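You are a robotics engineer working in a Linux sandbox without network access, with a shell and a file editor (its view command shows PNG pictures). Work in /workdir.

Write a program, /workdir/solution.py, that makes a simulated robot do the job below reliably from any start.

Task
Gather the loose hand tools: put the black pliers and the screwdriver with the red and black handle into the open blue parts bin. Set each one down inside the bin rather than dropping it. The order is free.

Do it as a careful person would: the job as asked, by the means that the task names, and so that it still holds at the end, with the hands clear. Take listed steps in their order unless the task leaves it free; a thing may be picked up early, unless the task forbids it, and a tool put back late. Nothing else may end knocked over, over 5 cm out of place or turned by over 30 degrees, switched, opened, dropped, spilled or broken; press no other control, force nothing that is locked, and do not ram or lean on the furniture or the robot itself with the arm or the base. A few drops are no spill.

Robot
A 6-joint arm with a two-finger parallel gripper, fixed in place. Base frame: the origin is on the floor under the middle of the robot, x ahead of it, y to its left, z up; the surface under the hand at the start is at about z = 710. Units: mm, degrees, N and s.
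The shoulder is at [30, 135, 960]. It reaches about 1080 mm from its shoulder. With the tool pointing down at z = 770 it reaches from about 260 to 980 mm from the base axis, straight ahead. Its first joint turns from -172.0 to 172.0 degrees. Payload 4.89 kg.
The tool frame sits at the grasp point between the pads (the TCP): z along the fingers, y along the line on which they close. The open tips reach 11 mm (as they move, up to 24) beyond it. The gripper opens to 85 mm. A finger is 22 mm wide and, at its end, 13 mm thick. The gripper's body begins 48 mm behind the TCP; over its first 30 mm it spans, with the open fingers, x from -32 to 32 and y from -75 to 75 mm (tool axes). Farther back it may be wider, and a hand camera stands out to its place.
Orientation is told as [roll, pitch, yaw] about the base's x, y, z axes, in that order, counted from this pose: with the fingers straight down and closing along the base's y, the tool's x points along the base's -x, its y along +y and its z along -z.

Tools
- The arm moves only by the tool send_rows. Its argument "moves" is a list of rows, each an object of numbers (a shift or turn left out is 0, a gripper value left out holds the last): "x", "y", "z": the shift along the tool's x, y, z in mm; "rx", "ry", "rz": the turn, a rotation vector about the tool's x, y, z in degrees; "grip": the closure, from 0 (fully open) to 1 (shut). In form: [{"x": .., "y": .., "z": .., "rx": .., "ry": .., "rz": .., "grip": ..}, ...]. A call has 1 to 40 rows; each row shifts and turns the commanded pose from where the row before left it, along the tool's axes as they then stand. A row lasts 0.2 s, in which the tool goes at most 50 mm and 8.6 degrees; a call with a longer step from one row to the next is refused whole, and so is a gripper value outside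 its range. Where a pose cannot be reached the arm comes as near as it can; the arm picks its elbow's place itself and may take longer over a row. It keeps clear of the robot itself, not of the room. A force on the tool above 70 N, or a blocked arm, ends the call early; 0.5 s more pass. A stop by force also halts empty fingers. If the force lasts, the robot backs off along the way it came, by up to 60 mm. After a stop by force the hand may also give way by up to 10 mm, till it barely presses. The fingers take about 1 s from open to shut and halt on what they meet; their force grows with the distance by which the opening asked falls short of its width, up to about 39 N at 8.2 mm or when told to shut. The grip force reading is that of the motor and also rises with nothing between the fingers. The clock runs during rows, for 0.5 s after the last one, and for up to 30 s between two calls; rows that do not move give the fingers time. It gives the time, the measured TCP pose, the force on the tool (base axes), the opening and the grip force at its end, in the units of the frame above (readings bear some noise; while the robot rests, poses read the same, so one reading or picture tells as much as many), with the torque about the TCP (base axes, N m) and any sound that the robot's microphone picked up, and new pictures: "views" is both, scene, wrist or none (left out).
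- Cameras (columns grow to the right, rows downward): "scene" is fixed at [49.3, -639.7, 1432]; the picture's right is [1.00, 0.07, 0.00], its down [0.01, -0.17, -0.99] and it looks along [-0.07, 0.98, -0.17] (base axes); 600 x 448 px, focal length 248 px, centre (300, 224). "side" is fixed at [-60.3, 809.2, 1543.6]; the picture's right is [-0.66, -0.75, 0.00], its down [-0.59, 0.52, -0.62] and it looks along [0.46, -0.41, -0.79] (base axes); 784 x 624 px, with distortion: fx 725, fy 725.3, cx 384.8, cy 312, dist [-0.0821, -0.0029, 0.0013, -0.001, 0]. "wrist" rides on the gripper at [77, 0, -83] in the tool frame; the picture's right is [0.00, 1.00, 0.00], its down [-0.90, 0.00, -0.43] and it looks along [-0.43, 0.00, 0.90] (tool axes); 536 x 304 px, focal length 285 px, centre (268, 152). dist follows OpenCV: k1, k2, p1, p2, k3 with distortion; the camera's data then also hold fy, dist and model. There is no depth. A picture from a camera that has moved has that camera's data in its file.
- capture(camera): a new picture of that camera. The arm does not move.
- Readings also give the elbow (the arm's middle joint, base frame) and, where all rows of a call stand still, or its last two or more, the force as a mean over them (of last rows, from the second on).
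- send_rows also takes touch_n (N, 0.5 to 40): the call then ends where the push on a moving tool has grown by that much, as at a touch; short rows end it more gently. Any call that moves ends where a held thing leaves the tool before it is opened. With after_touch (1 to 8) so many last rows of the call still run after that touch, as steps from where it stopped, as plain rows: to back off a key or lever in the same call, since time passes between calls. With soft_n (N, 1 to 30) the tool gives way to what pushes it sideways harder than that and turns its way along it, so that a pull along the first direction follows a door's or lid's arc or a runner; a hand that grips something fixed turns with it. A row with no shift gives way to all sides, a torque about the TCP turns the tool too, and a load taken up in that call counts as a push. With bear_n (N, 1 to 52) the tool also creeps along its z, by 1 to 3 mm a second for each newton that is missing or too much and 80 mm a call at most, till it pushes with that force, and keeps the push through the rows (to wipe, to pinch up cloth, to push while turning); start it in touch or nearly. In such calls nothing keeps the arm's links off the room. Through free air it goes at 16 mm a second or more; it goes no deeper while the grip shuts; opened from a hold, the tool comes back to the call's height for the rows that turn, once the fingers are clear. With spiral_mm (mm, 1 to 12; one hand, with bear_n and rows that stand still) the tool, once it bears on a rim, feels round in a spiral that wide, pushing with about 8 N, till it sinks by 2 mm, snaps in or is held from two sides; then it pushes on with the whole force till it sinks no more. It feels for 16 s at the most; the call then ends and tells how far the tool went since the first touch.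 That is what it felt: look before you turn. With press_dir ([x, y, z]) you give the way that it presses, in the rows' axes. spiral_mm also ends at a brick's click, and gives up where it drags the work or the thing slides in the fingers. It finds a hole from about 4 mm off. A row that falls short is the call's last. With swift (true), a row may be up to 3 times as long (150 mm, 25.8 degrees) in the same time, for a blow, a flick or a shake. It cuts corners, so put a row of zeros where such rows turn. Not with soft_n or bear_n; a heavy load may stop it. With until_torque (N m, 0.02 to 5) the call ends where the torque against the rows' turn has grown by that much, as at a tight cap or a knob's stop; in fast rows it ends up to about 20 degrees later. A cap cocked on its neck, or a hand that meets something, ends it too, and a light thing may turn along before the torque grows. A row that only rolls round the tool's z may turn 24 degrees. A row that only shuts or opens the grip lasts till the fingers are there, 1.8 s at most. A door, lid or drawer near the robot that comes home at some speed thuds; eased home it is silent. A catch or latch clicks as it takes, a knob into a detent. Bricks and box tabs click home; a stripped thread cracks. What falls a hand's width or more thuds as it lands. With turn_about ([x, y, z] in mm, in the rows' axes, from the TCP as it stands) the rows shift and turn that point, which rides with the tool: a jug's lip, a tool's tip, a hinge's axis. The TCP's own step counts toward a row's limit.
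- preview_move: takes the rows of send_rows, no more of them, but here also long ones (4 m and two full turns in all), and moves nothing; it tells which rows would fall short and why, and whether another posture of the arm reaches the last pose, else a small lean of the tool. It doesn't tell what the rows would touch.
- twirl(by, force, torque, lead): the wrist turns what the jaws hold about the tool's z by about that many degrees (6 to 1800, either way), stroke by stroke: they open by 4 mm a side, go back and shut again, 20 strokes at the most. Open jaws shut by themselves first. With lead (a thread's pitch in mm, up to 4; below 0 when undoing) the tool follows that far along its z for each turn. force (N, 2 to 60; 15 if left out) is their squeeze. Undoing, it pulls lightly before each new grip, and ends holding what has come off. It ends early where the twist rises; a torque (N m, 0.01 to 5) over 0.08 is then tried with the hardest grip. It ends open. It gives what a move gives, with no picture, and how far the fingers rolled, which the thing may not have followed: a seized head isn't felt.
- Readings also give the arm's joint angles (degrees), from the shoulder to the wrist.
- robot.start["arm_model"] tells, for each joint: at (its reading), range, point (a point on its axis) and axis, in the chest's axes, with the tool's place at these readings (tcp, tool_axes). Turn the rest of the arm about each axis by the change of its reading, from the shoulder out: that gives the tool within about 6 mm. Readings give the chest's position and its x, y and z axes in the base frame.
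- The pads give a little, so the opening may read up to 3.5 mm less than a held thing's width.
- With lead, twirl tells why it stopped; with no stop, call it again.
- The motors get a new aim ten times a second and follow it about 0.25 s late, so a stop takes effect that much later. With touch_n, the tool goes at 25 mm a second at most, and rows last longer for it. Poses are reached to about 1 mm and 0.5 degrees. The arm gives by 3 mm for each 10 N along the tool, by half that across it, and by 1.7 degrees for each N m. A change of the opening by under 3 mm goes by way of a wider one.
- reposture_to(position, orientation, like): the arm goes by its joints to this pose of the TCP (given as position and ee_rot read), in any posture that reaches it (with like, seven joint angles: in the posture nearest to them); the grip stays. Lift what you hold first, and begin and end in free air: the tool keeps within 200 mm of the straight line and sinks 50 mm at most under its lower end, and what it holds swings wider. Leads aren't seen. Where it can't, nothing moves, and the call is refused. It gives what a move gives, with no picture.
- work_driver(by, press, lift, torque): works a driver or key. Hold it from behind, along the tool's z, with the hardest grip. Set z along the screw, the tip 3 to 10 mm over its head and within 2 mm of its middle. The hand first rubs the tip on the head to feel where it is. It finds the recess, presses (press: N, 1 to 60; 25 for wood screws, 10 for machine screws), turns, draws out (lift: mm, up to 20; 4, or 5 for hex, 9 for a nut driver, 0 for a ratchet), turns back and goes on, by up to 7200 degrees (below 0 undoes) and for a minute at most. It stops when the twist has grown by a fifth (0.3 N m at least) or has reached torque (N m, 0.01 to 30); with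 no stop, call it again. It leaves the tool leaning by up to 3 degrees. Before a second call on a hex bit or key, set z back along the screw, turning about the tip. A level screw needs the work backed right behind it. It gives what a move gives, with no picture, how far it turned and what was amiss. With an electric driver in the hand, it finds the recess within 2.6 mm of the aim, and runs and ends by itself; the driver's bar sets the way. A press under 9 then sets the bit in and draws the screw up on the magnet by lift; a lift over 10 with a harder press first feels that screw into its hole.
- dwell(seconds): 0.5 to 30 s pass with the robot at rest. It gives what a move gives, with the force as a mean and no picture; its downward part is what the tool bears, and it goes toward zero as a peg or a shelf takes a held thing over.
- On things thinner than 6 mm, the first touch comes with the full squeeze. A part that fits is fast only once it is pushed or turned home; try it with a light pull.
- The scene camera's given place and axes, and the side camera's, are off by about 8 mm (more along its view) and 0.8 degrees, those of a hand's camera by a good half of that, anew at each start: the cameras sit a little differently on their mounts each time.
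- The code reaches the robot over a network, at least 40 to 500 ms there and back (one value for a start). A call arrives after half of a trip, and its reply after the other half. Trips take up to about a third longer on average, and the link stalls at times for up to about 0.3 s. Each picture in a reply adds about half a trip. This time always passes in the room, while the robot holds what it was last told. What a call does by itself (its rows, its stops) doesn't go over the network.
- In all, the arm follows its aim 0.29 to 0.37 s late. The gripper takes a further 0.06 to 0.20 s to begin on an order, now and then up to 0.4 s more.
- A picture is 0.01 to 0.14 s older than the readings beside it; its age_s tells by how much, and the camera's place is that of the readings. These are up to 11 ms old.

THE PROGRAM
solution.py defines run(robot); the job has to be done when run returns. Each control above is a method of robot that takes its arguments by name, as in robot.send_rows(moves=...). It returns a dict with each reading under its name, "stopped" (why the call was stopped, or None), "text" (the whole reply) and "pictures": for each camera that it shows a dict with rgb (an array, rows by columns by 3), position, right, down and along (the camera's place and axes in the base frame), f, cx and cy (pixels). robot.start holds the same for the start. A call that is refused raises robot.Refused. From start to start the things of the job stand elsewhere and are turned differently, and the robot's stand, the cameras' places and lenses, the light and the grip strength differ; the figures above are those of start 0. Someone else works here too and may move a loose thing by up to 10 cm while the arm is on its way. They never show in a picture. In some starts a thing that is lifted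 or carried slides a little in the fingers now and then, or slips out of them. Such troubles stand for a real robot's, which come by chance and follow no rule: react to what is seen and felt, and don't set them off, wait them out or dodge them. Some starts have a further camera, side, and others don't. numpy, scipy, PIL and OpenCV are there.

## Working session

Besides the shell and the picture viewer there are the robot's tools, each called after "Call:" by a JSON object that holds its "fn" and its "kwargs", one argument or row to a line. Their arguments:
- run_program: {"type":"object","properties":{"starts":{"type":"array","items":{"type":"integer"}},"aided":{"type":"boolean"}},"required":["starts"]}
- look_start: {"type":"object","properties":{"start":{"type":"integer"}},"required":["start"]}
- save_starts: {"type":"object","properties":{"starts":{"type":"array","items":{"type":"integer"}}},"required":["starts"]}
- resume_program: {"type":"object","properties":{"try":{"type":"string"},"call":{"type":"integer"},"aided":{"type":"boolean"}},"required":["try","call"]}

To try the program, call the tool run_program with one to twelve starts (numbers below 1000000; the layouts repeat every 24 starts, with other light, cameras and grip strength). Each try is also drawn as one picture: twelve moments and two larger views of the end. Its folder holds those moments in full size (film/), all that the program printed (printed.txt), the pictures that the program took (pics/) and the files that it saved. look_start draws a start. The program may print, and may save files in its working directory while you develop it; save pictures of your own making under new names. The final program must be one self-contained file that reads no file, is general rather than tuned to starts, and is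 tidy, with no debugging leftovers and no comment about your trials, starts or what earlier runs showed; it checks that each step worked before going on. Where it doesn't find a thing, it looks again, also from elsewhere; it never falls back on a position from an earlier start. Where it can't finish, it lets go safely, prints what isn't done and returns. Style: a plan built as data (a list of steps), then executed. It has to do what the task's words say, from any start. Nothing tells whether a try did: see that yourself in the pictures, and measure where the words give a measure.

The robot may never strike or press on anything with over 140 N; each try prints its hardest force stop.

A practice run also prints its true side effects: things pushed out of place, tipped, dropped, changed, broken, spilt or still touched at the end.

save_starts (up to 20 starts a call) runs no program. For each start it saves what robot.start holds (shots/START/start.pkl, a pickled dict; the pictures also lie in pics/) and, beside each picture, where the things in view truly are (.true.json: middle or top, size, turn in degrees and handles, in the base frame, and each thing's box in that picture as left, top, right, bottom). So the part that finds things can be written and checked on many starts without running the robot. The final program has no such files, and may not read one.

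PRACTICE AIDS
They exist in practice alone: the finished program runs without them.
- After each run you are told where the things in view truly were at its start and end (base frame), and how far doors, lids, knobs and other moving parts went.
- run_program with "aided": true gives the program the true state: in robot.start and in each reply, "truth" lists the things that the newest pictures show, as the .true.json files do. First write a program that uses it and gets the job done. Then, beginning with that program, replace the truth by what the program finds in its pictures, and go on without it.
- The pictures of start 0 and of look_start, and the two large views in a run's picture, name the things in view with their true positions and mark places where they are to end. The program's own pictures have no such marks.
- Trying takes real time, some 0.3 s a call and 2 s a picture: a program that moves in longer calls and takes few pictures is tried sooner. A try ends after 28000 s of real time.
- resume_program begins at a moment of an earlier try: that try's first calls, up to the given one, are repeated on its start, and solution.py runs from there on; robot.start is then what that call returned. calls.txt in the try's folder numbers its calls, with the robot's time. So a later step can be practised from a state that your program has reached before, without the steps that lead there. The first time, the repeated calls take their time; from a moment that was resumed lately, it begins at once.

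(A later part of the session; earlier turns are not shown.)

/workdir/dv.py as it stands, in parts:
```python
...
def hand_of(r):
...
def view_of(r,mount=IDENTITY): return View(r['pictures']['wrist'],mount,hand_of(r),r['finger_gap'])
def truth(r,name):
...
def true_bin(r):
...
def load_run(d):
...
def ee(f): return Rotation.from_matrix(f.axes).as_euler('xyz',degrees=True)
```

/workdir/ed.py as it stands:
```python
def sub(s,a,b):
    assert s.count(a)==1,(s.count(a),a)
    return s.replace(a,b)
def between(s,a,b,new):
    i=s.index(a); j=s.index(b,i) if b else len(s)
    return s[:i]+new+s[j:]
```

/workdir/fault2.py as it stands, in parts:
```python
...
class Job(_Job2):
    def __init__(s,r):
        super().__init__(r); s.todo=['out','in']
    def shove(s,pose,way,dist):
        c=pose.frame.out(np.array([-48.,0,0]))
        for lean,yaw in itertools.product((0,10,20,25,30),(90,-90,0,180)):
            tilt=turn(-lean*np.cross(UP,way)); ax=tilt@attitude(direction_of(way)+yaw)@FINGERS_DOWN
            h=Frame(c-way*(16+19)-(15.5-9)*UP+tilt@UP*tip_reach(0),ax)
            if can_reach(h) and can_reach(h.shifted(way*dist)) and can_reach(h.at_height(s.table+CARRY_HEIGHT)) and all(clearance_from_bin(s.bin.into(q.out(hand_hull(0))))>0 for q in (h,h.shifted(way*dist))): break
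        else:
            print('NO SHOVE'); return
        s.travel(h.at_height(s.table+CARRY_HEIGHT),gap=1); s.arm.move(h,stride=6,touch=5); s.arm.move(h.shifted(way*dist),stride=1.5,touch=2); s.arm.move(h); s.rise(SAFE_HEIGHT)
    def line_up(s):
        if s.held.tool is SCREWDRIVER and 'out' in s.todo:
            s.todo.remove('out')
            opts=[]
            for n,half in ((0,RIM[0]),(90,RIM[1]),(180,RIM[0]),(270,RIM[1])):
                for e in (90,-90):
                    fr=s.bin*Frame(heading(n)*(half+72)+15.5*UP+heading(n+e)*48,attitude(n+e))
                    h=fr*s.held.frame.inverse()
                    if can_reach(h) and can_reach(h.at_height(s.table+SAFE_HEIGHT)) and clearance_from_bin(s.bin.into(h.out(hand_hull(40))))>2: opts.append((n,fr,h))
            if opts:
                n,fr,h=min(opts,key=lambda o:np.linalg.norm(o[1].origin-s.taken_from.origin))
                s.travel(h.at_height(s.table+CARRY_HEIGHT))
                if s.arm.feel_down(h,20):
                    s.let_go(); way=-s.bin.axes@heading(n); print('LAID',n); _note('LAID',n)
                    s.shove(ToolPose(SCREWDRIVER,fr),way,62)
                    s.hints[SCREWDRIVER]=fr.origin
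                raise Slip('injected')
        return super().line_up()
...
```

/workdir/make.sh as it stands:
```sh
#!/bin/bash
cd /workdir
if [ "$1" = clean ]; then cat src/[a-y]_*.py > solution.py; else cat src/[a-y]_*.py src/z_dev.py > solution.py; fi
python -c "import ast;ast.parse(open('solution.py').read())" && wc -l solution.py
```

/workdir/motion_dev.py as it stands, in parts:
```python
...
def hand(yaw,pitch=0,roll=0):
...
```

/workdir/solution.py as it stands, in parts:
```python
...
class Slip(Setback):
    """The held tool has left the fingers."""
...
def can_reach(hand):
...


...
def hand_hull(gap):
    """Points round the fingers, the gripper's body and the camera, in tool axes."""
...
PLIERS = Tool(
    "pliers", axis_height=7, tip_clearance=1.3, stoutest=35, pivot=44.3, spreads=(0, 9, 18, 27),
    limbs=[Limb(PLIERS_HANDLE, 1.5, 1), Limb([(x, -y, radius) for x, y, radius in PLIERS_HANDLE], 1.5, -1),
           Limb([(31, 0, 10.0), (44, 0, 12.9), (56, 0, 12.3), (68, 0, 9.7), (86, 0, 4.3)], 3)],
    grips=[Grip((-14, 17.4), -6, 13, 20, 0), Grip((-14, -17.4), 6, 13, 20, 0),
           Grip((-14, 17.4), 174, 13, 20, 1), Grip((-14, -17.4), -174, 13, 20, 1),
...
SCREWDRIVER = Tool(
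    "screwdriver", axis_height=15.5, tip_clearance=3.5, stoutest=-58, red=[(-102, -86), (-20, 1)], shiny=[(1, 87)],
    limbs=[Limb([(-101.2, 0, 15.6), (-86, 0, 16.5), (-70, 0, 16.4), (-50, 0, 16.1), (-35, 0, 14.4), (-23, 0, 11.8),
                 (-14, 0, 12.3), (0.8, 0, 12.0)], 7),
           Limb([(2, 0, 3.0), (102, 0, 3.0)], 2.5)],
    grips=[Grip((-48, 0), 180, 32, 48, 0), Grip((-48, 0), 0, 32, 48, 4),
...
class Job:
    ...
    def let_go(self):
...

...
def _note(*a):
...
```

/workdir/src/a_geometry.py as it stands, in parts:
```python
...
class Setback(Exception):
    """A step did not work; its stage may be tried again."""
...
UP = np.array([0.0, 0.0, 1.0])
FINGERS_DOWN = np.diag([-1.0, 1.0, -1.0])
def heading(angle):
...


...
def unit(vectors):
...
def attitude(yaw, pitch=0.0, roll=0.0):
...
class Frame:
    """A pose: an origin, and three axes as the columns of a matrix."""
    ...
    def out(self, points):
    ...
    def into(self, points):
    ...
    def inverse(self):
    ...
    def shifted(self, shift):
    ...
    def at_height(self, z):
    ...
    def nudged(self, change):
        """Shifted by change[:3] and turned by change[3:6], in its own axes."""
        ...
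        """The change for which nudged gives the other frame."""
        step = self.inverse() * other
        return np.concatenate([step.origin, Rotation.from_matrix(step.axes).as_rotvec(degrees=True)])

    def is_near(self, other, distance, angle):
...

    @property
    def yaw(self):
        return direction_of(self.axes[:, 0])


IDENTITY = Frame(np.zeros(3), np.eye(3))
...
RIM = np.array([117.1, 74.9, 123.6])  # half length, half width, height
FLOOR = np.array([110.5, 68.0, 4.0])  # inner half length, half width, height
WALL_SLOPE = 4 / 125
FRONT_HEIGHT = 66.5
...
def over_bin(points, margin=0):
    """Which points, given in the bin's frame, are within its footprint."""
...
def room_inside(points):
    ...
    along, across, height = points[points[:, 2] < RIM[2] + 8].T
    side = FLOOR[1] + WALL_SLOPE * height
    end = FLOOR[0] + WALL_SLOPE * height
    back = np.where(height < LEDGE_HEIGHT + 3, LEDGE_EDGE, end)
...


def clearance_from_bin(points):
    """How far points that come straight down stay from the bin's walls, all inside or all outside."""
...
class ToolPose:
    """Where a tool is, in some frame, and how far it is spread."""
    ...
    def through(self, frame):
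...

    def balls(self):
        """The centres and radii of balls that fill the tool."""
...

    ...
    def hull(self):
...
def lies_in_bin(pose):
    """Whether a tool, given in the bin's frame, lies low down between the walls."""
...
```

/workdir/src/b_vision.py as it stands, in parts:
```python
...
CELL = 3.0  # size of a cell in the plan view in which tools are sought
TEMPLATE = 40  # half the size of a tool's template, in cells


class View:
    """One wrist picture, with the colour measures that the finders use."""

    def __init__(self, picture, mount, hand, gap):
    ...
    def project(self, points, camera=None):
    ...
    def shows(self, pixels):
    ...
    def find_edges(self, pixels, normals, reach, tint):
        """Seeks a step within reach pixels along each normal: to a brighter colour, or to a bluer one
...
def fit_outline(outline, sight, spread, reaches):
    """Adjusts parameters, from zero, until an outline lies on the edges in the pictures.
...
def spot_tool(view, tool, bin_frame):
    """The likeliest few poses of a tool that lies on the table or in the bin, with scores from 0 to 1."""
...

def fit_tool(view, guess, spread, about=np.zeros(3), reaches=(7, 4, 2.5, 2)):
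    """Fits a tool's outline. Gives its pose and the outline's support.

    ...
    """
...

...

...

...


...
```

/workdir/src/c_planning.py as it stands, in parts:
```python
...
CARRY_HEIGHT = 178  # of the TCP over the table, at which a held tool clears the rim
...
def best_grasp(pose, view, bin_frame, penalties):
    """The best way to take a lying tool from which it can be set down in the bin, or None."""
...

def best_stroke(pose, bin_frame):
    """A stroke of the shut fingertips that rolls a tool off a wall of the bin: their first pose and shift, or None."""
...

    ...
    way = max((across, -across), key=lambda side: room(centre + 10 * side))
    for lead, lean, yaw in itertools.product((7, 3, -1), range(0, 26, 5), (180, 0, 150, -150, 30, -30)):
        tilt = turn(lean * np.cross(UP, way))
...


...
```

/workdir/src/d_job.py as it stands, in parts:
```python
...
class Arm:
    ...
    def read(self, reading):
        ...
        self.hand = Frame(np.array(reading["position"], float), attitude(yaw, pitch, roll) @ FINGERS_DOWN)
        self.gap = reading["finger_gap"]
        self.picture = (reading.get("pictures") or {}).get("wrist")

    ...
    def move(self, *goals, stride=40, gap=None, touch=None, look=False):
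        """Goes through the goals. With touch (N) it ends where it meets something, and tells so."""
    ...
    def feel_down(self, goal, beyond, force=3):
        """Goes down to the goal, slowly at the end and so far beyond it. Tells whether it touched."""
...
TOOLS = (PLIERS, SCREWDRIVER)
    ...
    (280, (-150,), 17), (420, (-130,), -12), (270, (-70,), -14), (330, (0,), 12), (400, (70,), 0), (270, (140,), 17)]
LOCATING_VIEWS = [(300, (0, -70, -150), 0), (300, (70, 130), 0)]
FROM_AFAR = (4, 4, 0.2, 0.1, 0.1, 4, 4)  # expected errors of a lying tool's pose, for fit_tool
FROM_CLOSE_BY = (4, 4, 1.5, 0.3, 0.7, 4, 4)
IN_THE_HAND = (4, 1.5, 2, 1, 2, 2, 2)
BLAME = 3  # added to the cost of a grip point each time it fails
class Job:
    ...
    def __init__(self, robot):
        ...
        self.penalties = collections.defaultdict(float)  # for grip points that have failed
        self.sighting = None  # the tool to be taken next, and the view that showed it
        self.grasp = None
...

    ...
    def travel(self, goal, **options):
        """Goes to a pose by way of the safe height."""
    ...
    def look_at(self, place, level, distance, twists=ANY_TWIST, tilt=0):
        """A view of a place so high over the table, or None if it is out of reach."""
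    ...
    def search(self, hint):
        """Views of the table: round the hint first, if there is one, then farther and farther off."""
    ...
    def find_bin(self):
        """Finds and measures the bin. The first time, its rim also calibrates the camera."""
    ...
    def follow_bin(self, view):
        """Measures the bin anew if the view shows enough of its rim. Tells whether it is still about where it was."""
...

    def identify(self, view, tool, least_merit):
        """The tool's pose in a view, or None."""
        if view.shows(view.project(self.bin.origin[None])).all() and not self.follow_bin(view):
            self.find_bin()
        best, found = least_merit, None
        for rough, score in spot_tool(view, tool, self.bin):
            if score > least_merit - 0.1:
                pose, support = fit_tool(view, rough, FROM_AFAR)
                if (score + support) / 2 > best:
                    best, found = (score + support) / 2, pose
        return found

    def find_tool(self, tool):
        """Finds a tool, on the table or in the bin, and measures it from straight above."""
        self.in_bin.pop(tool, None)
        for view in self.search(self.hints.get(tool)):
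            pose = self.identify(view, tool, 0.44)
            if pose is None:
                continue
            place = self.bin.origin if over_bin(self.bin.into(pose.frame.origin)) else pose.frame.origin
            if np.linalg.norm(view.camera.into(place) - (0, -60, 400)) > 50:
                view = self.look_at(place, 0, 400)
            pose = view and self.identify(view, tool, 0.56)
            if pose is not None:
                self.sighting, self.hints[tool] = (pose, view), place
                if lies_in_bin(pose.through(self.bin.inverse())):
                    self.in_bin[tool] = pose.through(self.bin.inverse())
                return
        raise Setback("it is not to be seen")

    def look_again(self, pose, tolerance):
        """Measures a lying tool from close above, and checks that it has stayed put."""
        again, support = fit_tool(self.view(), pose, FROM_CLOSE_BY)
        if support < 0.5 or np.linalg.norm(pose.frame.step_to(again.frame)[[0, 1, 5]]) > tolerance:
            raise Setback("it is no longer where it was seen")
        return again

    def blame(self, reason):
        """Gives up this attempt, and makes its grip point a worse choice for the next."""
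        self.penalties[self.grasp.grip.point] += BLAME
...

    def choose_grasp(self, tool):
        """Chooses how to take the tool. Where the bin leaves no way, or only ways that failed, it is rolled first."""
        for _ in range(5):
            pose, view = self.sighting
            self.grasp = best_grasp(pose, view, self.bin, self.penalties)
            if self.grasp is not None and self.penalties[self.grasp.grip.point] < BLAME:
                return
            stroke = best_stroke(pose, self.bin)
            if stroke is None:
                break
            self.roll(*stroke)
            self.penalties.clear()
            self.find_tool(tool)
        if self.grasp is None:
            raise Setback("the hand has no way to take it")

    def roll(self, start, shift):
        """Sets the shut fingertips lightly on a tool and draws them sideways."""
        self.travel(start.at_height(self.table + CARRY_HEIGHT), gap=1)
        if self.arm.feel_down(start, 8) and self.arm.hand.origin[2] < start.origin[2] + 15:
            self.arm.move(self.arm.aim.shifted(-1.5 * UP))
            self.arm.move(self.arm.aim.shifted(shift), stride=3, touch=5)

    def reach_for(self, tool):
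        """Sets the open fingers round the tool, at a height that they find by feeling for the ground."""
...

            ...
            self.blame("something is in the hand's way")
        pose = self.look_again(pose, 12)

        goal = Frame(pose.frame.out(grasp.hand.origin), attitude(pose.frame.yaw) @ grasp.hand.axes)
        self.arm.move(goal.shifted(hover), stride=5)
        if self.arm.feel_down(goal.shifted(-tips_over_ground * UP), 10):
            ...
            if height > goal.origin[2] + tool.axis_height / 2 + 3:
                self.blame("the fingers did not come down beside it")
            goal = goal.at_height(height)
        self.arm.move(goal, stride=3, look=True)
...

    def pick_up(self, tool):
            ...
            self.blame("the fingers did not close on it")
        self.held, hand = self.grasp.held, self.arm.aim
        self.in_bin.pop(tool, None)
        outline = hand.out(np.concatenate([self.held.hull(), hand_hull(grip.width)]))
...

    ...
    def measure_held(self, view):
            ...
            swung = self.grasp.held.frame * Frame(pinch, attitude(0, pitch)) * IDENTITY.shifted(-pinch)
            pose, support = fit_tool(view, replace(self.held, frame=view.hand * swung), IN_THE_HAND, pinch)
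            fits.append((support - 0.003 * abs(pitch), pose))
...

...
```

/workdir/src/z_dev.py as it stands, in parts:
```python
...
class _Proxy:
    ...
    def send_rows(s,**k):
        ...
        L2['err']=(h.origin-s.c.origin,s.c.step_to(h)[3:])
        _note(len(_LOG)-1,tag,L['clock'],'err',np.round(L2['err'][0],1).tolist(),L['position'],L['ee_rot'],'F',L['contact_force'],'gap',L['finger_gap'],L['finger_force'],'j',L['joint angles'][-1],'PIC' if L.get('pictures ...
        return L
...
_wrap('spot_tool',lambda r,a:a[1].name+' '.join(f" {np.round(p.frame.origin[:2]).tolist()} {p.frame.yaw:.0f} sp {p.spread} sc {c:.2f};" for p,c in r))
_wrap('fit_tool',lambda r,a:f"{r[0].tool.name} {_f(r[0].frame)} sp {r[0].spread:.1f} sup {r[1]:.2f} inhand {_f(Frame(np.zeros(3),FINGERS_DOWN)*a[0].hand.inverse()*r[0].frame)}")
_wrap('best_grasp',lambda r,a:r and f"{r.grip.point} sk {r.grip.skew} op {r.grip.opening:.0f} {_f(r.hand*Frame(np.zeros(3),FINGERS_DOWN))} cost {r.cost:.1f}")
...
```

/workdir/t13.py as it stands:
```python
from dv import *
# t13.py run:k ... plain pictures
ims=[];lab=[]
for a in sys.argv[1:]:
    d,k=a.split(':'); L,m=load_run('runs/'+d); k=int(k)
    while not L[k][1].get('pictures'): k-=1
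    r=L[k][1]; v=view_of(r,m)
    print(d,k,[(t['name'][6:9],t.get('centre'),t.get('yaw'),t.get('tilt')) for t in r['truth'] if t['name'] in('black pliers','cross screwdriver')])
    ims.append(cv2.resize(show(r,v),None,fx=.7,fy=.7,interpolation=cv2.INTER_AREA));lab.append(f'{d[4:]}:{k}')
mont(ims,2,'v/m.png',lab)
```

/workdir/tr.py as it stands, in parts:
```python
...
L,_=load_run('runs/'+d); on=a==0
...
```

```bash
cd /workdir && python - <<'E'
from dv import *
for run in sorted(glob.glob('runs/01[3-9]_*')):
    T=open(run+'/trace.txt').read().split('\n'); L,m=load_run(run)
    for i,l in enumerate(T):
        if 'did not come down' in l:
            k=int(T[i-1].split()[0]); r=L[k][1]; h=hand_of(r)
            print(run[5:],k,'z',r['position'][2],'F',np.array(r['contact_force']),'T tool',np.round(h.axes.T@np.array(r['ft_torque'])*100),'before',np.round(h.axes.T@np.array(L[k-1][1]['ft_torque'])*100),r['finger_gap'])
E
```

```text
015_start70 16 z 754.7 F [ 0.3 -1.3  1. ] T tool [-1. -1.  1.] before [0. 4. 1.] 47.7
015_start70 25 z 753.8 F [-0.1 -0.4  1.4] T tool [-0. -1. -3.] before [ 2. -3. -3.] 48.1
015_start70 34 z 753.9 F [ 0.  -0.3  1.9] T tool [-2.  1.  1.] before [1. 0. 1.] 48.1
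015_start70 43 z 755.9 F [0.  0.2 1. ] T tool [-4.  1. -2.] before [2. 0. 2.] 46.1
015_start70 52 z 755.1 F [-0.3 -0.3  1. ] T tool [-1. -2. -2.] before [-4. -2. -4.] 48.0
015_start70 61 z 754.3 F [-0.1 -1.3  1.7] T tool [-1. -2.  1.] before [-1. -0.  2.] 48.0
015_start70 70 z 756.4 F [ 0.3 -0.4  0.7] T tool [-5. -1.  1.] before [ 2. -2. -0.] 46.1
015_start70 79 z 754.1 F [-0.5  0.1  1.5] T tool [-0.  1.  4.] before [-2.  1. -2.] 47.9
016_start74 114 z 748.9 F [-0.7 -0.1  0.8] T tool [ 3.  0. -1.] before [ 2. -0.  0.] 45.8
016_start81 67 z 754.1 F [-0.5  0.6  0.4] T tool [ 1. -5.  2.] before [-2. -2. -3.] 17.2
016_start81 74 z 753.9 F [-0.6 -0.1  0.1] T tool [-1.  1.  3.] before [ 1.  3. -0.] 16.4
016_start81 81 z 754.3 F [ 0.6 -0.2  1. ] T tool [-2.  1.  1.] before [ 1.  1. -3.] 16.5
016_start81 88 z 751.5 F [-0.2 -0.8  0. ] T tool [-4. -1.  0.] before [-2.  3. -2.] 18.7
016_start81 95 z 752.3 F [-1.1 -1.1  0. ] T tool [-2.  3.  0.] before [ 0.  1. -3.] 20.4
016_start81 102 z 751.9 F [0.4 0.5 0.3] T tool [-1.  2.  2.] before [ 0. -1.  0.] 18.7
016_start81 109 z 754.0 F [ 0.4 -0.5  1.3] T tool [-2.  1.  1.] before [-2. -1.  0.] 17.1
016_start81 116 z 752.1 F [-1.2 -0.1  1.8] T tool [ 1.  2. -2.] before [-0.  3. -2.] 20.7
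018_start87 76 z 747.8 F [ 0.2 -0.4  1.2] T tool [ 5. -0. -2.] before [-3. -1. -4.] 48.1
019_start88 60 z 747.4 F [ 0.2 -1.8  1.1] T tool [-1.  1. -5.] before [-2.  1.  0.] 48.5
019_start88 67 z 747.4 F [ 0.4 -0.8  1.3] T tool [-3.  1.  1.] before [-0.  1.  1.] 48.5
019_start88 74 z 748.5 F [0.5 0.3 0.7] T tool [-7.  1.  0.] before [-2. -0.  0.] 46.6
019_start88 81 z 744.9 F [-0.6 -0.8  0. ] T tool [-1. -4. -0.] before [ 1. -2. -2.] 48.2
019_start88 88 z 746.1 F [1.2 0.1 0.1] T tool [-2.  4. -2.] before [-2. -0.  1.] 48.4
019_start88 95 z 744.4 F [ 0.1 -0.6  0.6] T tool [ 2.  0. -3.] before [ 1.  1. -1.] 48.5
019_start88 102 z 748.3 F [0.5 0.8 1.6] T tool [-8. -0. -0.] before [-3. -1. -0.] 46.4
```

```bash
cd /workdir && python - <<'E'
from ed import *
s=open('src/a_geometry.py').read()
s=sub(s,'''    side = FLOOR[1] + WALL_SLOPE * height
''','''    side = np.where(along < RIM[0] + 15, FLOOR[1] + WALL_SLOPE * height, np.inf)
''')
s=sub(s,'''    def balls(self):''','''    @property
    def leans(self):
        return abs(self.frame.axes[2, 0]) > math.sin(math.radians(6))

    def balls(self):''')
open('src/a_geometry.py','w').write(s)

s=open('src/b_vision.py').read()
s=between(s,"def fit_tool(",None,'''def fit_tool(views, guess, spread, about=np.zeros(3), reaches=(7, 4, 2.5, 2)):
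    """Fits a tool's outline. Gives its pose and the outline's support.

    spread holds the expected errors of the shift, of the turn about the given
    point of the tool, and of the hinge.
    """
    tool, pivoted = guess.tool, guess.frame * IDENTITY.shifted(about)

    def unpack(x):
        return ToolPose(tool, pivoted.nudged(x) * IDENTITY.shifted(-about), guess.spread + x[6])

    def outline(x):
        return np.concatenate([view.project(unpack(x).outline(view.camera.origin)[0]) for view in views])

    def sight_in(view, pose, reach):
        eye = view.camera.origin
        points, outward = pose.outline(eye)
        pixels = view.project(points)
        normals = view.project(points + outward) - pixels
        scale = np.linalg.norm(normals, axis=1) + 1e-9
        normals /= scale[:, None]
        centres, radii = pose.balls()
        passing = np.linalg.norm(np.cross(unit(points - eye)[:, None], centres - eye), axis=2)
        shown = (passing > radii - 0.7).all(axis=1) & view.shows(pixels) & ~tool.is_shiny
        return (normals, *view.find_edges(pixels, normals, reach * scale, 1), shown, scale)

    def sight(x, reach):
        return map(np.concatenate, zip(*(sight_in(view, unpack(x), reach) for view in views)))

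    x, support = fit_outline(outline, sight, np.array(spread, float), reaches)
    return unpack(x), support


def fit_leaning(views, level):
    """Fits a tool that looks like the level one in the first view, but has one end propped up on something."""
    ray, fits = views[0].camera.origin - level.frame.origin, []
    for pitch in (12, -12, 24, -24, 36, -36):
        guess = replace(level, frame=level.frame.nudged([0, 0, 0, 0, pitch, 0]))
        lift = level.hull()[:, 2].min() - guess.hull()[:, 2].min()
        guess = guess.through(IDENTITY.shifted(ray * lift / ray[2]))
        fits.append(fit_tool(views, guess, LEANING, reaches=(16, 10, 6, 4, 2.5, 2)))
    return max(fits, key=lambda fit: fit[1])


''')
s=sub(s,"TEMPLATE = 40  # half the size of a tool's template, in cells\n","""TEMPLATE = 40  # half the size of a tool's template, in cells
FROM_AFAR = (4, 4, 0.2, 0.1, 0.1, 4, 4)  # expected errors of a lying tool's pose, for fit_tool
FROM_CLOSE_BY = (4, 4, 1.5, 0.3, 0.7, 4, 4)
IN_THE_HAND = (4, 1.5, 2, 1, 2, 2, 2)
LEANING = (10, 6, 3, 3, 3, 5, 5)
""")
open('src/b_vision.py','w').write(s)

s=open('src/c_planning.py').read()
s=between(s,"def best_stroke(","    for lead, lean, yaw",'''def best_stroke(pose, bin_frame, obstacle):
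    """A stroke of the shut fingertips that rolls a tool away from an obstacle, given by its direction, or else
    off a wall of the bin. Gives their first pose and their shift, or None.
    """
    def room(points):
        return clearance_from_bin(bin_frame.into(np.atleast_2d(points)))

    centre, across = pose.frame.out(pose.tool.stoutest), heading(pose.frame.yaw + 90)
    if pose.leans or (obstacle is None and room(centre) > 42):
        return None
    way = max((across, -across), key=lambda side: room(centre + 10 * side) if obstacle is None else -side @ obstacle)
''')
open('src/c_planning.py','w').write(s)

s=open('src/d_job.py').read()
s=between(s,"FROM_AFAR =","BLAME =","")
s=sub(s,"LOCATING_VIEWS = [(300, (0, -70, -150), 0), (300, (70, 130), 0)]\n","""LOCATING_VIEWS = [(300, (0, -70, -150), 0), (300, (70, 130), 0)]
SLANTING_VIEWS = [(300, (0, -70), 14), (300, (70, 0), -14), (300, (-70, -130), -14)]
""")
s=sub(s,'''        self.gap = reading["finger_gap"]
''','''        self.gap, self.torque = reading["finger_gap"], np.array(reading["ft_torque"], float)
''')
s=sub(s,'''        self.sighting = None  #''','''        self.obstacle = None  # the direction in which a finger has landed on something beside the tool
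        self.strokes_left = 6
        self.sighting = None  #''')
s=between(s,"    def identify(","    def look_again",'''    def identify(self, view, tool, least_merit):
        """The tool's pose in a view, or None. One that has fallen may lean on something."""
        if view.shows(view.project(self.bin.origin[None])).all() and not self.follow_bin(view):
            self.find_bin()
        best, found = least_merit, None
        for rough, score in spot_tool(view, tool, self.bin):
            if score > least_merit - 0.1:
                pose, support = fit_tool([view], rough, FROM_AFAR)
                if tool in self.fallen and support < 0.75:
                    leaning, leaning_support = fit_leaning([view], rough)
                    if leaning_support > max(support + 0.12, 0.65):
                        pose, support = leaning, leaning_support
                if (score + support) / 2 > best:
                    best, found = (score + support) / 2, pose
        return found

    def find_tool(self, tool):
        """Finds a tool, on the table or in the bin, and measures it from straight above."""
        self.in_bin.pop(tool, None)
        for view in self.search(self.hints.get(tool)):
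            pose = self.identify(view, tool, 0.44)
            if pose is None:
                continue
            place = self.bin.origin if over_bin(self.bin.into(pose.frame.origin)) else pose.frame.origin
            if np.linalg.norm(view.camera.into(place) - (0, -60, 400)) > 50:
                view = self.look_at(place, 0, 400)
            pose = view and self.identify(view, tool, 0.56)
            if pose is None:
                continue
            if pose.leans:
                views = [self.look_at(pose.frame.origin, FRONT_HEIGHT, *way) for way in SLANTING_VIEWS]
                pose, _ = fit_tool([view, *filter(None, views)], pose, LEANING, reaches=(10, 6, 4, 2.5, 2))
            self.sighting, self.hints[tool] = (pose, view), place
            if lies_in_bin(pose.through(self.bin.inverse())):
                self.in_bin[tool] = pose.through(self.bin.inverse())
            return
        raise Setback("it is not to be seen")

''')
s=sub(s,"fit_tool(self.view(), pose, FROM_CLOSE_BY)","fit_tool([self.view()], pose, FROM_CLOSE_BY)")
s=sub(s,"fit_tool(view, replace(self.held","fit_tool([view], replace(self.held")
s=between(s,"    def choose_grasp(self, tool):","    def reach_for",'''    def choose_grasp(self, tool):
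        """Chooses how to take the tool. Where there is no way, or only one that has failed, it is rolled first."""
        while True:
            pose, view = self.sighting
            self.grasp = best_grasp(pose, view, self.bin, self.penalties)
            stuck = self.grasp is None or self.penalties[self.grasp.grip.point] >= BLAME
            stroke = stuck and self.strokes_left > 0 and best_stroke(pose, self.bin, self.obstacle)
            if not stroke:
                break
            self.roll(*stroke)
            self.find_tool(tool)
        if self.grasp is None:
            raise Setback("the hand has no way to take it")

    def roll(self, start, shift):
        """Sets the shut fingertips lightly on a tool and draws them sideways."""
        self.strokes_left, self.obstacle = self.strokes_left - 1, None
        self.penalties.clear()
        self.travel(start.at_height(self.table + CARRY_HEIGHT), gap=1)
        if self.arm.feel_down(start, 8) and self.arm.hand.origin[2] < start.origin[2] + 15:
            self.arm.move(self.arm.aim.shifted(-1.5 * UP))
            self.arm.move(self.arm.aim.shifted(shift), stride=3, touch=5)

''')
s=sub(s,'''        pose = self.look_again(pose, 12)

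        goal = Frame(pose.frame.out(grasp.hand.origin), attitude(pose.frame.yaw) @ grasp.hand.axes)
''','''        pose = self.look_again(pose, 12)

        goal = pose.frame * grasp.hand
''')
s=sub(s,'''                self.blame("the fingers did not come down beside it")
''','''                self.arm.move(self.arm.aim.shifted(-2.5 * UP))  # a light push tells which finger has landed
                self.obstacle = np.cross(UP, self.arm.torque)
                self.blame("the fingers did not come down beside it")
''')
s=sub(s,'''        self.held, hand = self.grasp.held, self.arm.aim
''','''        self.held, self.obstacle, hand = self.grasp.held, None, self.arm.aim
''')
open('src/d_job.py','w').write(s)
s=open('src/z_dev.py').read()
s=sub(s,"a[0].hand.inverse()","a[0][-1].hand.inverse()")
s=sub(s,"'gap',L['finger_gap']","'Tq',L['ft_torque'],'gap',L['finger_gap']")
open('src/z_dev.py','w').write(s)
E
sed -i 's/ F \\\[\[^]\]\*\\\]/ (F|Tq) \\[[^]]*\\]/' tr.py; grep -n "re.sub(r' " tr.py | head -2
cat > t18.py <<'E'
from dv import *
for a in sys.argv[1:]:
    d,k=a.split(':'); L,m=load_run('runs/'+d); k=int(k)
    while not L[k][1].get('pictures'): k-=1
    r=L[k][1]; b=next(b for b in (true_bin(q) for _,q in L[k::-1]) if b is not None)
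    for tool in TOOLS:
        t=truth(r,tool.name); v=view_of(r,m)
        if t is None or t['centre'][2]<737: continue
        q,u=max((fit_leaning([v],rough) for rough,sc in spot_tool(v,tool,b)[:2]),key=lambda f:f[1])
        t0=time.time(); g=best_grasp(q,v,b,collections.defaultdict(float))
        print(a,tool.name,b.into(q.frame.origin),ee(b.inverse()*q.frame),g and (g.grip.point,g.grip.opening,ee(g.hand*Frame(np.zeros(3),FINGERS_DOWN)),round(g.cost)),round(time.time()-t0))
E
python t18.py 016_start75:74 016_start76:35 016_start76:94 019_start86:58
```

```text
10:        l=re.sub(r' (F|Tq) \[[^]]*\]','',l); l=re.sub(r'stopped in row (\d+): (the force on the tool ch.*)',r'TOUCH\1',l)
14:        l=re.sub(r' \(\d+\.\ds\)| mount \[[^]]*\] \[[^]]*\]' if 'find_bin' not in l else '$^','',l).replace(', ',',').replace('.0,',',').replace('.0]',']').replace('np.float64','').replace('      ','  ').replace('search/','').replace('look_at/travel','look').replace('screwdriver','sd').replace('pliers','pl')
016_start75:74 screwdriver [ 64.2 -45.8  60. ] [  -0.5   31.5 -168.1] ((-64, 0), np.float64(62.4), array([   0.,   30., -156.]), 48) 2
016_start76:35 pliers [78.5 25.9 54.4] [  2.  -35.7  29. ] ((-14, -17.4), np.float64(20.0), array([   0.,  -20., -174.]), 14) 0
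016_start76:94 pliers [77.8 25.8 53.5] [  9.5 -38.1  29.2] ((-14, 17.4), np.float64(20.0), array([  0.,  -5., 174.]), 13) 0
016_start76:94 screwdriver [ 47.1 -49.3  64. ] [ -1.6 -32.6  -5.3] None 2
019_start86:58 screwdriver [76.  31.5 75.7] [ -0.6 -32.1  37. ] ((-48, 0), np.float64(48.0), array([  0., -20., 180.]), 6) 1
```

```bash
cd /workdir && sed -i 's/    if pose.leans or (obstacle is None and room(centre) > 42):/    if obstacle is None and room(centre) > 42:/' src/c_planning.py && python - <<'E'
from ed import *
s=open('fault2.py').read()
s=between(s,"    def __init__","    def shove","""    def __init__(s,r):
        super().__init__(r); s.todo={PLIERS:['lean'],SCREWDRIVER:['marker','wall','lean']}; s.rng=np.random.default_rng(int(r.start['pictures']['wrist']['rgb'].sum()))
""")
s=sub(s,"stride=1.5,touch=2)","stride=1.5,touch=8)")
s=between(s,"    def line_up",None,"""    def lay(s,frames,margin=1):
        for fr in frames:
            h=fr*s.held.frame.inverse()
            if can_reach(h) and can_reach(h.at_height(s.table+CARRY_HEIGHT)) and clearance_from_bin(s.bin.into(h.out(hand_hull(s.arm.gap+7))))>margin:
                s.travel(h.at_height(s.table+CARRY_HEIGHT+30)); s.arm.feel_down(h,3); t=s.held.tool; s.let_go()
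                s.hints[t]=fr.origin; s.fallen.add(t); return fr
    def line_up(s):
        t=s.held.tool
        while s.todo[t]:
            what=s.todo[t].pop(0); R=s.rng; fr=None
            if what=='lean':
                com=-45 if t is SCREWDRIVER else 5
                def fs():
                    for _ in range(60):
                        a=attitude(R.choice([0,180])+R.uniform(-25,25))
                        yield s.bin*Frame(np.array([R.uniform(75,100),R.uniform(-20,20),FRONT_HEIGHT+t.axis_height+4])-a[:,0]*com,a)
                fr=s.lay(f for f in fs() if np.abs(s.bin.into(f.out(np.array([[-100.,0,0],[100,0,0]])))[:,1]).max()<50)
            if what=='marker':
                m=[x for _,r in _LOG for x in r.get('truth',[]) if 'marker' in x['name']]
                if m:
                    c=np.array(m[-1]['centre'],float); c[2]=s.table+15.5; way=heading(m[-1]['yaw']+90); way*=np.sign(way@(s.taken_from.origin-c))
                    fr=s.lay(Frame(c+way*50+heading(m[-1]['yaw']+e)*48,attitude(m[-1]['yaw']+e)) for e in (0,180))
                    if fr: s.shove(ToolPose(t,fr),-way,22)
            if what=='wall':
                fs=[s.bin*Frame(heading(n)*(half+d)+15.5*UP+heading(n+e)*48,attitude(n+e,0,r)) for d in (40,46) for n,half in ((0,RIM[0]),(90,RIM[1]),(180,RIM[0]),(270,RIM[1])) for e in (90,-90) for r in (30,-30)]
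                fs=[f for f in fs if (f.out(np.array([-48.,0,0]))-s.bin.origin)@np.array([0,-1,0])>60]
                fr=s.lay(fs,0)
                if fr:
                    c=s.bin.into(fr.out(np.array([-48.,0,0]))); way=-s.bin.axes@(np.eye(3)[np.abs(c[:2]).argmax()]*np.sign(c))
                    s.shove(ToolPose(t,Frame(fr.origin,attitude(fr.yaw))),way,27)
            print('INJECT',t.name,what,bool(fr)); _note('INJECT',t.name,what,bool(fr))
            if fr: raise Slip('injected')
        return super().line_up()
PATIENCE=24
""")
open('fault2.py','w').write(s)
E
./make.sh && cat fault2.py >> solution.py && python -c "import ast;ast.parse(open('solution.py').read())"
```

```text
1386 solution.py
```

Call:
{"fn": "run_program", "kwargs": {
  "starts": [86,87,90,91],
  "aided": true
}}

```text
start 86: the program ran to its end; ended at 866 s after 194 calls; force stops 0; side effects: sleeve offcut was pushed out of place; picture: runs/020_start86/film.png
truly, at the start (base frame, mm): black pliers middle [642.0, 641.0, 717.0], turned -120.0 degrees; parts bin top [303.0, 732.0, 714.0], turned -16.0 degrees; cross screwdriver middle [408.0, 474.0, 725.0], turned 6.0 degrees; marker pen middle [163.0, 516.0, 719.0], turned -45.0 degrees; parts bin middle [303.0, 732.0, 772.0], turned -16.0 degrees
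truly, at the end (base frame, mm): black pliers middle [286.0, 751.0, 721.0], turned 75.0 degrees; parts bin top [304.0, 732.0, 714.0], turned -16.0 degrees; cross screwdriver middle [316.0, 720.0, 729.0], turned 78.0 degrees; parts bin middle [304.0, 732.0, 772.0], turned -16.0 degrees; pliers handle middle [270.0, 763.0, 721.0], turned to 0.0 degrees (shut 0.0, open 30.0); marker pen middle [162.0, 515.0, 719.0], turned -49.0 degrees
truly, parts that move: pliers handle turns from 0 (shut) to 30 (open) degrees: -0 at the start, -0 to 0.5 on the way, 0 at the end; orange box lid turns from 0 (shut) to 120 (open) degrees: 2 at the start, 2 to 2 on the way, 2 at the end; black laptop lid turns from 0 (shut) to 105 (open) degrees: 107 at the start, 107 to 107 on the way, 107 at the end; space bar slides from 0 (shut) to 2 (open) mm: -0 at the start, -0 to -0 on the way, -0 at the end
Trying to put the pair of pliers into the bin: it slipped out of the fingers.
INJECT pliers lean True
Trying to put the pair of pliers into the bin: injected.
Trying to put the screwdriver into the bin: it slipped out of the fingers.
Trying to put the screwdriver into the bin: it slipped out of the fingers.
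NO SHOVE
INJECT screwdriver marker True
Trying to put the screwdriver into the bin: injected.
Trying to put the screwdriver into the bin: it slipped out of the fingers.
Trying to put the screwdriver into the bin: it slipped out of the fingers.
INJECT screwdriver lean True
Trying to put the screwdriver into the bin: injected.
Trying to put the screwdriver into the bin: it slipped out of the fingers.
Trying to put the screwdriver into the bin: it slipped out of the fingers.
Done: pliers set down in the bin.
Done: screwdriver set down in the bin.

start 87: the program ran to its end; ended at 8007 s after 945 calls; force stops 0; side effects: pliers tipped; picture: runs/020_start87/film.png
truly, at the start (base frame, mm): black pliers middle [642.0, 641.0, 717.0], turned -120.0 degrees; parts bin top [240.0, 776.0, 714.0], turned -73.0 degrees; cross screwdriver middle [314.0, 433.0, 725.0], turned 79.0 degrees; marker pen middle [163.0, 516.0, 719.0], turned -45.0 degrees; parts bin middle [240.0, 776.0, 772.0], turned -73.0 degrees
truly, at the end (base frame, mm): black pliers middle [192.0, 781.0, 741.0], turned -118.0 degrees; parts bin top [235.0, 790.0, 714.0], turned -72.0 degrees; cross screwdriver middle [182.0, 836.0, 756.0], turned 26.0 degrees
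truly, parts that move: pliers handle turns from 0 (shut) to 30 (open) degrees: -0 at the start, -0 to 14.4 on the way, -0 at the end; black laptop lid turns from 0 (shut) to 105 (open) degrees: 107 at the start, 107 to 112.2 on the way, 112.2 at the end; space bar slides from 0 (shut) to 2 (open) mm: -0 at the start, -0 to -0 on the way, -0 at the end; orange box lid turns from 0 (shut) to 120 (open) degrees: 2 at the start, 2 to 2 on the way, 2 at the end; cable tester switch slides from 0 (shut) to 12 (open) mm: 0 at the start, 0 to 0 on the way, 0 at the end
ers into the bin: it is not to be seen.
Trying to put the pair of pliers into the bin: it is no longer where it was seen.
Trying to put the pair of pliers into the bin: it is not to be seen.
Trying to put the pair of pliers into the bin: it is not to be seen.
Trying to put the screwdriver into the bin: it slipped out of the fingers.
Trying to put the screwdriver into the bin: it slipped out of the fingers.
INJECT screwdriver marker True
Trying to put the screwdriver into the bin: injected.
Trying to put the screwdriver into the bin: the fingers did not come down beside it.
Trying to put the screwdriver into the bin: the fingers did not come down beside it.
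Trying to put the screwdriver into the bin: the fingers did not come down beside it.
INJECT screwdriver wall True
Trying to put the screwdriver into the bin: injected.
Trying to put the screwdriver into the bin: the fingers did not close on it.
INJECT screwdriver lean True
Trying to put the screwdriver into the bin: injected.
Trying to put the screwdriver into the bin: the fingers did not come down beside it.
Trying to put the screwdriver into the bin: it slipped out of the fingers.
Trying to put the screwdriver into the bin: the hand has no way to take it.
Trying to put the screwdriver into the bin: the hand has no way to take it.
Trying to put the screwdriver into the bin: the hand has no way to take it.
Trying to put the screwdriver into the bin: the hand has no way to take it.
Trying to see that the pair of pliers is still in the bin: it is not to be seen.
Trying to see that the pair of pliers is still in the bin: it is not to be seen.
Trying to see that the pair of pliers is still in the bin: it is not to be seen.
Trying to see that the pair of pliers is still in the bin: it is not to be seen.
Trying to see that the pair of pliers is still in the bin: it is not to be seen.
Trying to see that the pair of pliers is still in the bin: it is not to be seen.
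Trying to see that the pair of pliers is still in the bin: it is not to be seen.
Trying to see that the pair of pliers is still in the bin: it is not to be seen.
Trying to see that the pair of pliers is still in the bin: it is not to be seen.
Trying to see that the pair of pliers is still in the bin: it is not to be seen.
Trying to see that the pair of pliers is still in the bin: it is not to be seen.
Trying to see that the pair of pliers is still in the bin: it is not to be seen.
Not done: pliers not in the bin.
Not done: screwdriver not in the bin.

start 90: the program ran to its end; ended at 3042 s after 420 calls; force stops 0; side effects: screwdriver on the floor; picture: runs/020_start90/film.png
truly, at the start (base frame, mm): black pliers middle [642.0, 641.0, 717.0], turned -120.0 degrees; parts bin top [332.0, 891.0, 714.0], turned 147.0 degrees; cross screwdriver middle [389.0, 283.0, 725.0], turned 71.0 degrees; marker pen middle [163.0, 516.0, 719.0], turned -45.0 degrees
truly, at the end (base frame, mm): black pliers middle [315.0, 923.0, 721.0], turned 46.0 degrees; parts bin top [332.0, 891.0, 714.0], turned 147.0 degrees; cross screwdriver middle [310.0, 152.0, 8.0], turned -135.0 degrees; parts bin middle [332.0, 891.0, 772.0], turned 147.0 degrees; pliers handle middle [307.0, 941.0, 721.0], turned to -0.0 degrees (shut 0.0, open 30.0)
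truly, parts that move: pliers handle turns from 0 (shut) to 30 (open) degrees: -0 at the start, -0 to 0.5 on the way, -0 at the end; orange box lid turns from 0 (shut) to 120 (open) degrees: 2 at the start, 2 to 2 on the way, 2 at the end; black laptop lid turns from 0 (shut) to 105 (open) degrees: 107 at the start, 107 to 107 on the way, 107 at the end; space bar slides from 0 (shut) to 2 (open) mm: -0 at the start, -0 to -0 on the way, -0 at the end
INJECT pliers lean False
Trying to put the screwdriver into the bin: it slipped out of the fingers.
Trying to put the screwdriver into the bin: it is not to be seen.
Trying to put the screwdriver into the bin: it is not to be seen.
Trying to put the screwdriver into the bin: it is not to be seen.
Trying to put the screwdriver into the bin: it is not to be seen.
Trying to put the screwdriver into the bin: it is not to be seen.
Trying to put the screwdriver into the bin: it is not to be seen.
Trying to put the screwdriver into the bin: it is not to be seen.
Trying to put the screwdriver into the bin: it is not to be seen.
Trying to put the screwdriver into the bin: it is not to be seen.
Trying to put the screwdriver into the bin: it is not to be seen.
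Trying to put the screwdriver into the bin: it is not to be seen.
Trying to put the screwdriver into the bin: it is not to be seen.
Done: pliers set down in the bin.
Not done: screwdriver not in the bin.

start 91: the program ran to its end; ended at 891 s after 169 calls; force stops 0; side effects: none; picture: runs/020_start91/film.png
truly, at the start (base frame, mm): black pliers middle [606.0, 605.0, 717.0], turned -120.0 degrees; parts bin top [322.0, 582.0, 714.0], turned -13.0 degrees; cross screwdriver middle [443.0, 259.0, 725.0], turned 107.0 degrees; space bar middle [678.0, 376.0, 731.0], slid to -0.0 (shut 0.0, open 2.0); black laptop middle [718.0, 360.0, 720.0], turned -60.0 degrees; black laptop lid middle [854.0, 439.0, 858.0], turned to 107.0 degrees (shut 0.0, open 105.0); laptop power button middle [864.0, 283.0, 731.0], slid to -0.0 (shut 0.0, open 2.0); laptop charging plug middle [663.0, 545.0, 722.0], turned 117.0 degrees; blue circuit board middle [650.0, 563.0, 714.0], turned 31.0 degrees
truly, at the end (base frame, mm): black pliers middle [317.0, 579.0, 721.0], turned -109.0 degrees; parts bin top [327.0, 593.0, 714.0], turned -13.0 degrees; cross screwdriver middle [294.0, 595.0, 730.0], turned -105.0 degrees; parts bin middle [327.0, 593.0, 772.0], turned -13.0 degrees; pliers handle middle [332.0, 566.0, 721.0], turned to 0.1 degrees (shut 0.0, open 30.0); marker pen middle [127.0, 481.0, 719.0], turned -45.0 degrees; blue circuit board middle [650.0, 563.0, 714.0], turned 31.0 degrees; laptop charging plug middle [663.0, 545.0, 722.0], turned 117.0 degrees; cut cable tie middle [648.0, 751.0, 711.0]; cut cable tie middle [664.0, 746.0, 711.0]
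truly, parts that move: space bar slides from 0 (shut) to 2 (open) mm: -0 at the start, -0 to -0 on the way, -0 at the end; black laptop lid turns from 0 (shut) to 105 (open) degrees: 107 at the start, 107 to 107 on the way, 107 at the end; laptop power button slides from 0 (shut) to 2 (open) mm: -0 at the start, -0 to -0 on the way, -0 at the end; pliers handle turns from 0 (shut) to 30 (open) degrees: -0 at the start, -0 to 4.2 on the way, 0.1 at the end; orange box lid turns from 0 (shut) to 120 (open) degrees: 2 at the start, 2 to 2 on the way, 2 at the end
INJECT pliers lean True
Trying to put the pair of pliers into the bin: injected.
Trying to put the pair of pliers into the bin: the hand has no way to take it.
Trying to put the pair of pliers into the bin: the hand has no way to take it.
Trying to put the pair of pliers into the bin: the hand has no way to take it.
Trying to put the pair of pliers into the bin: the hand has no way to take it.
Trying to put the pair of pliers into the bin: the hand has no way to take it.
Trying to put the pair of pliers into the bin: the hand has no way to take it.
Trying to put the pair of pliers into the bin: the hand has no way to take it.
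Trying to put the pair of pliers into the bin: the hand has no way to take it.
Trying to put the pair of pliers into the bin: the hand has no way to take it.
Trying to put the pair of pliers into the bin: the hand has no way to take it.
Trying to put the pair of pliers into the bin: the hand has no way to take it.
Trying to put the pair of pliers into the bin: the hand has no way to take it.
NO SHOVE
INJECT screwdriver marker True
Trying to put the screwdriver into the bin: injected.
INJECT screwdriver wall True
Trying to put the screwdriver into the bin: injected.
Trying to put the screwdriver into the bin: it slipped out of the fingers.
INJECT screwdriver lean True
Trying to put the screwdriver into the bin: injected.
Done: pliers set down in the bin.
Done: screwdriver set down in the bin.
```

```bash
cd /workdir && grep -n -B7 -m1 "RECOVER.*Slip" runs/020_start90/trace.txt | cut -c1-200; k=$(grep -m1 "held thing left" runs/020_start90/trace.txt | cut -d' ' -f1); echo $k; python t13.py 020_start90:$((k-7)) 020_start90:$((k-1)) 020_start90:$((k+2)) 020_start90:$((k+3)); python - <<'E'
from dv import *
L,m=load_run('runs/020_start87'); last=107
for k,(tag,r) in enumerate(L):
    for t in r.get('truth',[]):
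        if 'laptop lid' in t['name']:
            if last!=str(t): print(k,tag,r['position'],t); last=str(t)
E
```

```text
112-44 reach_for 207.4 err [-3.2, 1.1, -0.3] [371.5, 236.8, 736.5] [0.2, -0.4, -110.8] F [-0.1, -0.5, 0.2] Tq [0.0, 0.01, -0.06] gap 47.8 0.1 j 128.3 PIC  
113-      fit_tool screwdriver [388.5, 282.0, 723.6] [-0.0, 0.9, 69.7] sp 0.0 sup 0.97 inhand [-48.4, -0.2, -12.6] [0.2, 0.5, -179.5] (0.2s)
114-45 pick_up/set_gap 209.4 err [-3.1, 1.0, -0.2] [371.6, 236.7, 736.6] [0.2, -0.4, -110.8] F [-0.2, 0.1, -0.1] Tq [-0.03, -0.01, 0.02] gap 33.4 33.0 j 128.3   
115-46 pick_up 212.9 err [-3.0, 0.2, -1.1] [371.7, 235.9, 886.0] [0.2, -0.4, -110.8] F [-0.2, -0.1, -1.0] Tq [-0.03, -0.02, 0.01] gap 33.4 32.4 j 128.2 PIC  
116-      fit_tool screwdriver [388.5, 281.7, 873.5] [-0.2, 0.7, 68.5] sp 0.0 sup 0.88 inhand [-48.9, -0.6, -12.2] [-0.0, 0.3, 179.3] (0.3s)
117-47 set_down/line_up/lay/travel/rise 215.6 err [-3.7, -0.0, -0.9] [371.0, 235.7, 1008.5] [0.2, -0.4, -110.8] F [-0.3, -1.0, -0.2] Tq [-0.05, 0.01, 0.03] gap 33.4 33.1 j 128.2   
118-48 set_down/line_up/lay/travel 219.3 err [0.0, 0.0, 0.0] [302.8, 356.0, 1008.6] [-0.4, -0.3, -9.3] F [0.4, 1.1, 1.0] Tq [-0.02, -0.03, 0.04] gap 0.0 25.4 j 47.2  stopped in row 15: the held thing 
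119:RECOVER <run_path>.Slip: it slipped out of the fingers
48
020_start90 40 [('pli', [315.0, 923.0, 721.0], 46.0, 0), ('scr', [389.0, 283.0, 725.0], 71.0, 0)]
020_start90 46 [('pli', [315.0, 923.0, 721.0], 46.0, 0), ('scr', [389.0, 282.0, 874.0], 69.0, 0)]
020_start90 50 [('pli', [315.0, 923.0, 721.0], 46.0, 0), ('scr', [310.0, 152.0, 8.0], -135.0, 173)]
020_start90 51 [('pli', [315.0, 923.0, 721.0], 46.0, 0), ('scr', [310.0, 152.0, 8.0], -135.0, 173)]
14 find_tool/look_at/travel [597.1, 640.7, 1007.0] {'name': 'black laptop lid', 'centre': [889.0, 474.0, 858.0], 'handles': [[919.0, 491.0, 973.0]], 'moves': 'turns', 'axis': [-0.5, 0.87, 0.0], 'pivot': [857.0, 455.0, 736.0], 'now': 107.0, 'shut_open': [0.0, 105.0]}
676 find_tool/look_at/travel [888.0, 617.2, 1007.9] {'name': 'black laptop lid', 'centre': [898.0, 479.0, 855.0], 'handles': [[937.0, 502.0, 965.0]], 'moves': 'turns', 'axis': [-0.5, 0.87, 0.0], 'pivot': [857.0, 455.0, 736.0], 'now': 112.1, 'shut_open': [0.0, 105.0]}
694 find_tool/search/look_at/travel [617.1, 559.8, 1156.0] {'name': 'black laptop lid', 'centre': [898.0, 479.0, 855.0], 'handles': [[937.0, 502.0, 965.0]], 'moves': 'turns', 'axis': [-0.5, 0.87, 0.0], 'pivot': [857.0, 455.0, 736.0], 'now': 112.2, 'shut_open': [0.0, 105.0]}
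```

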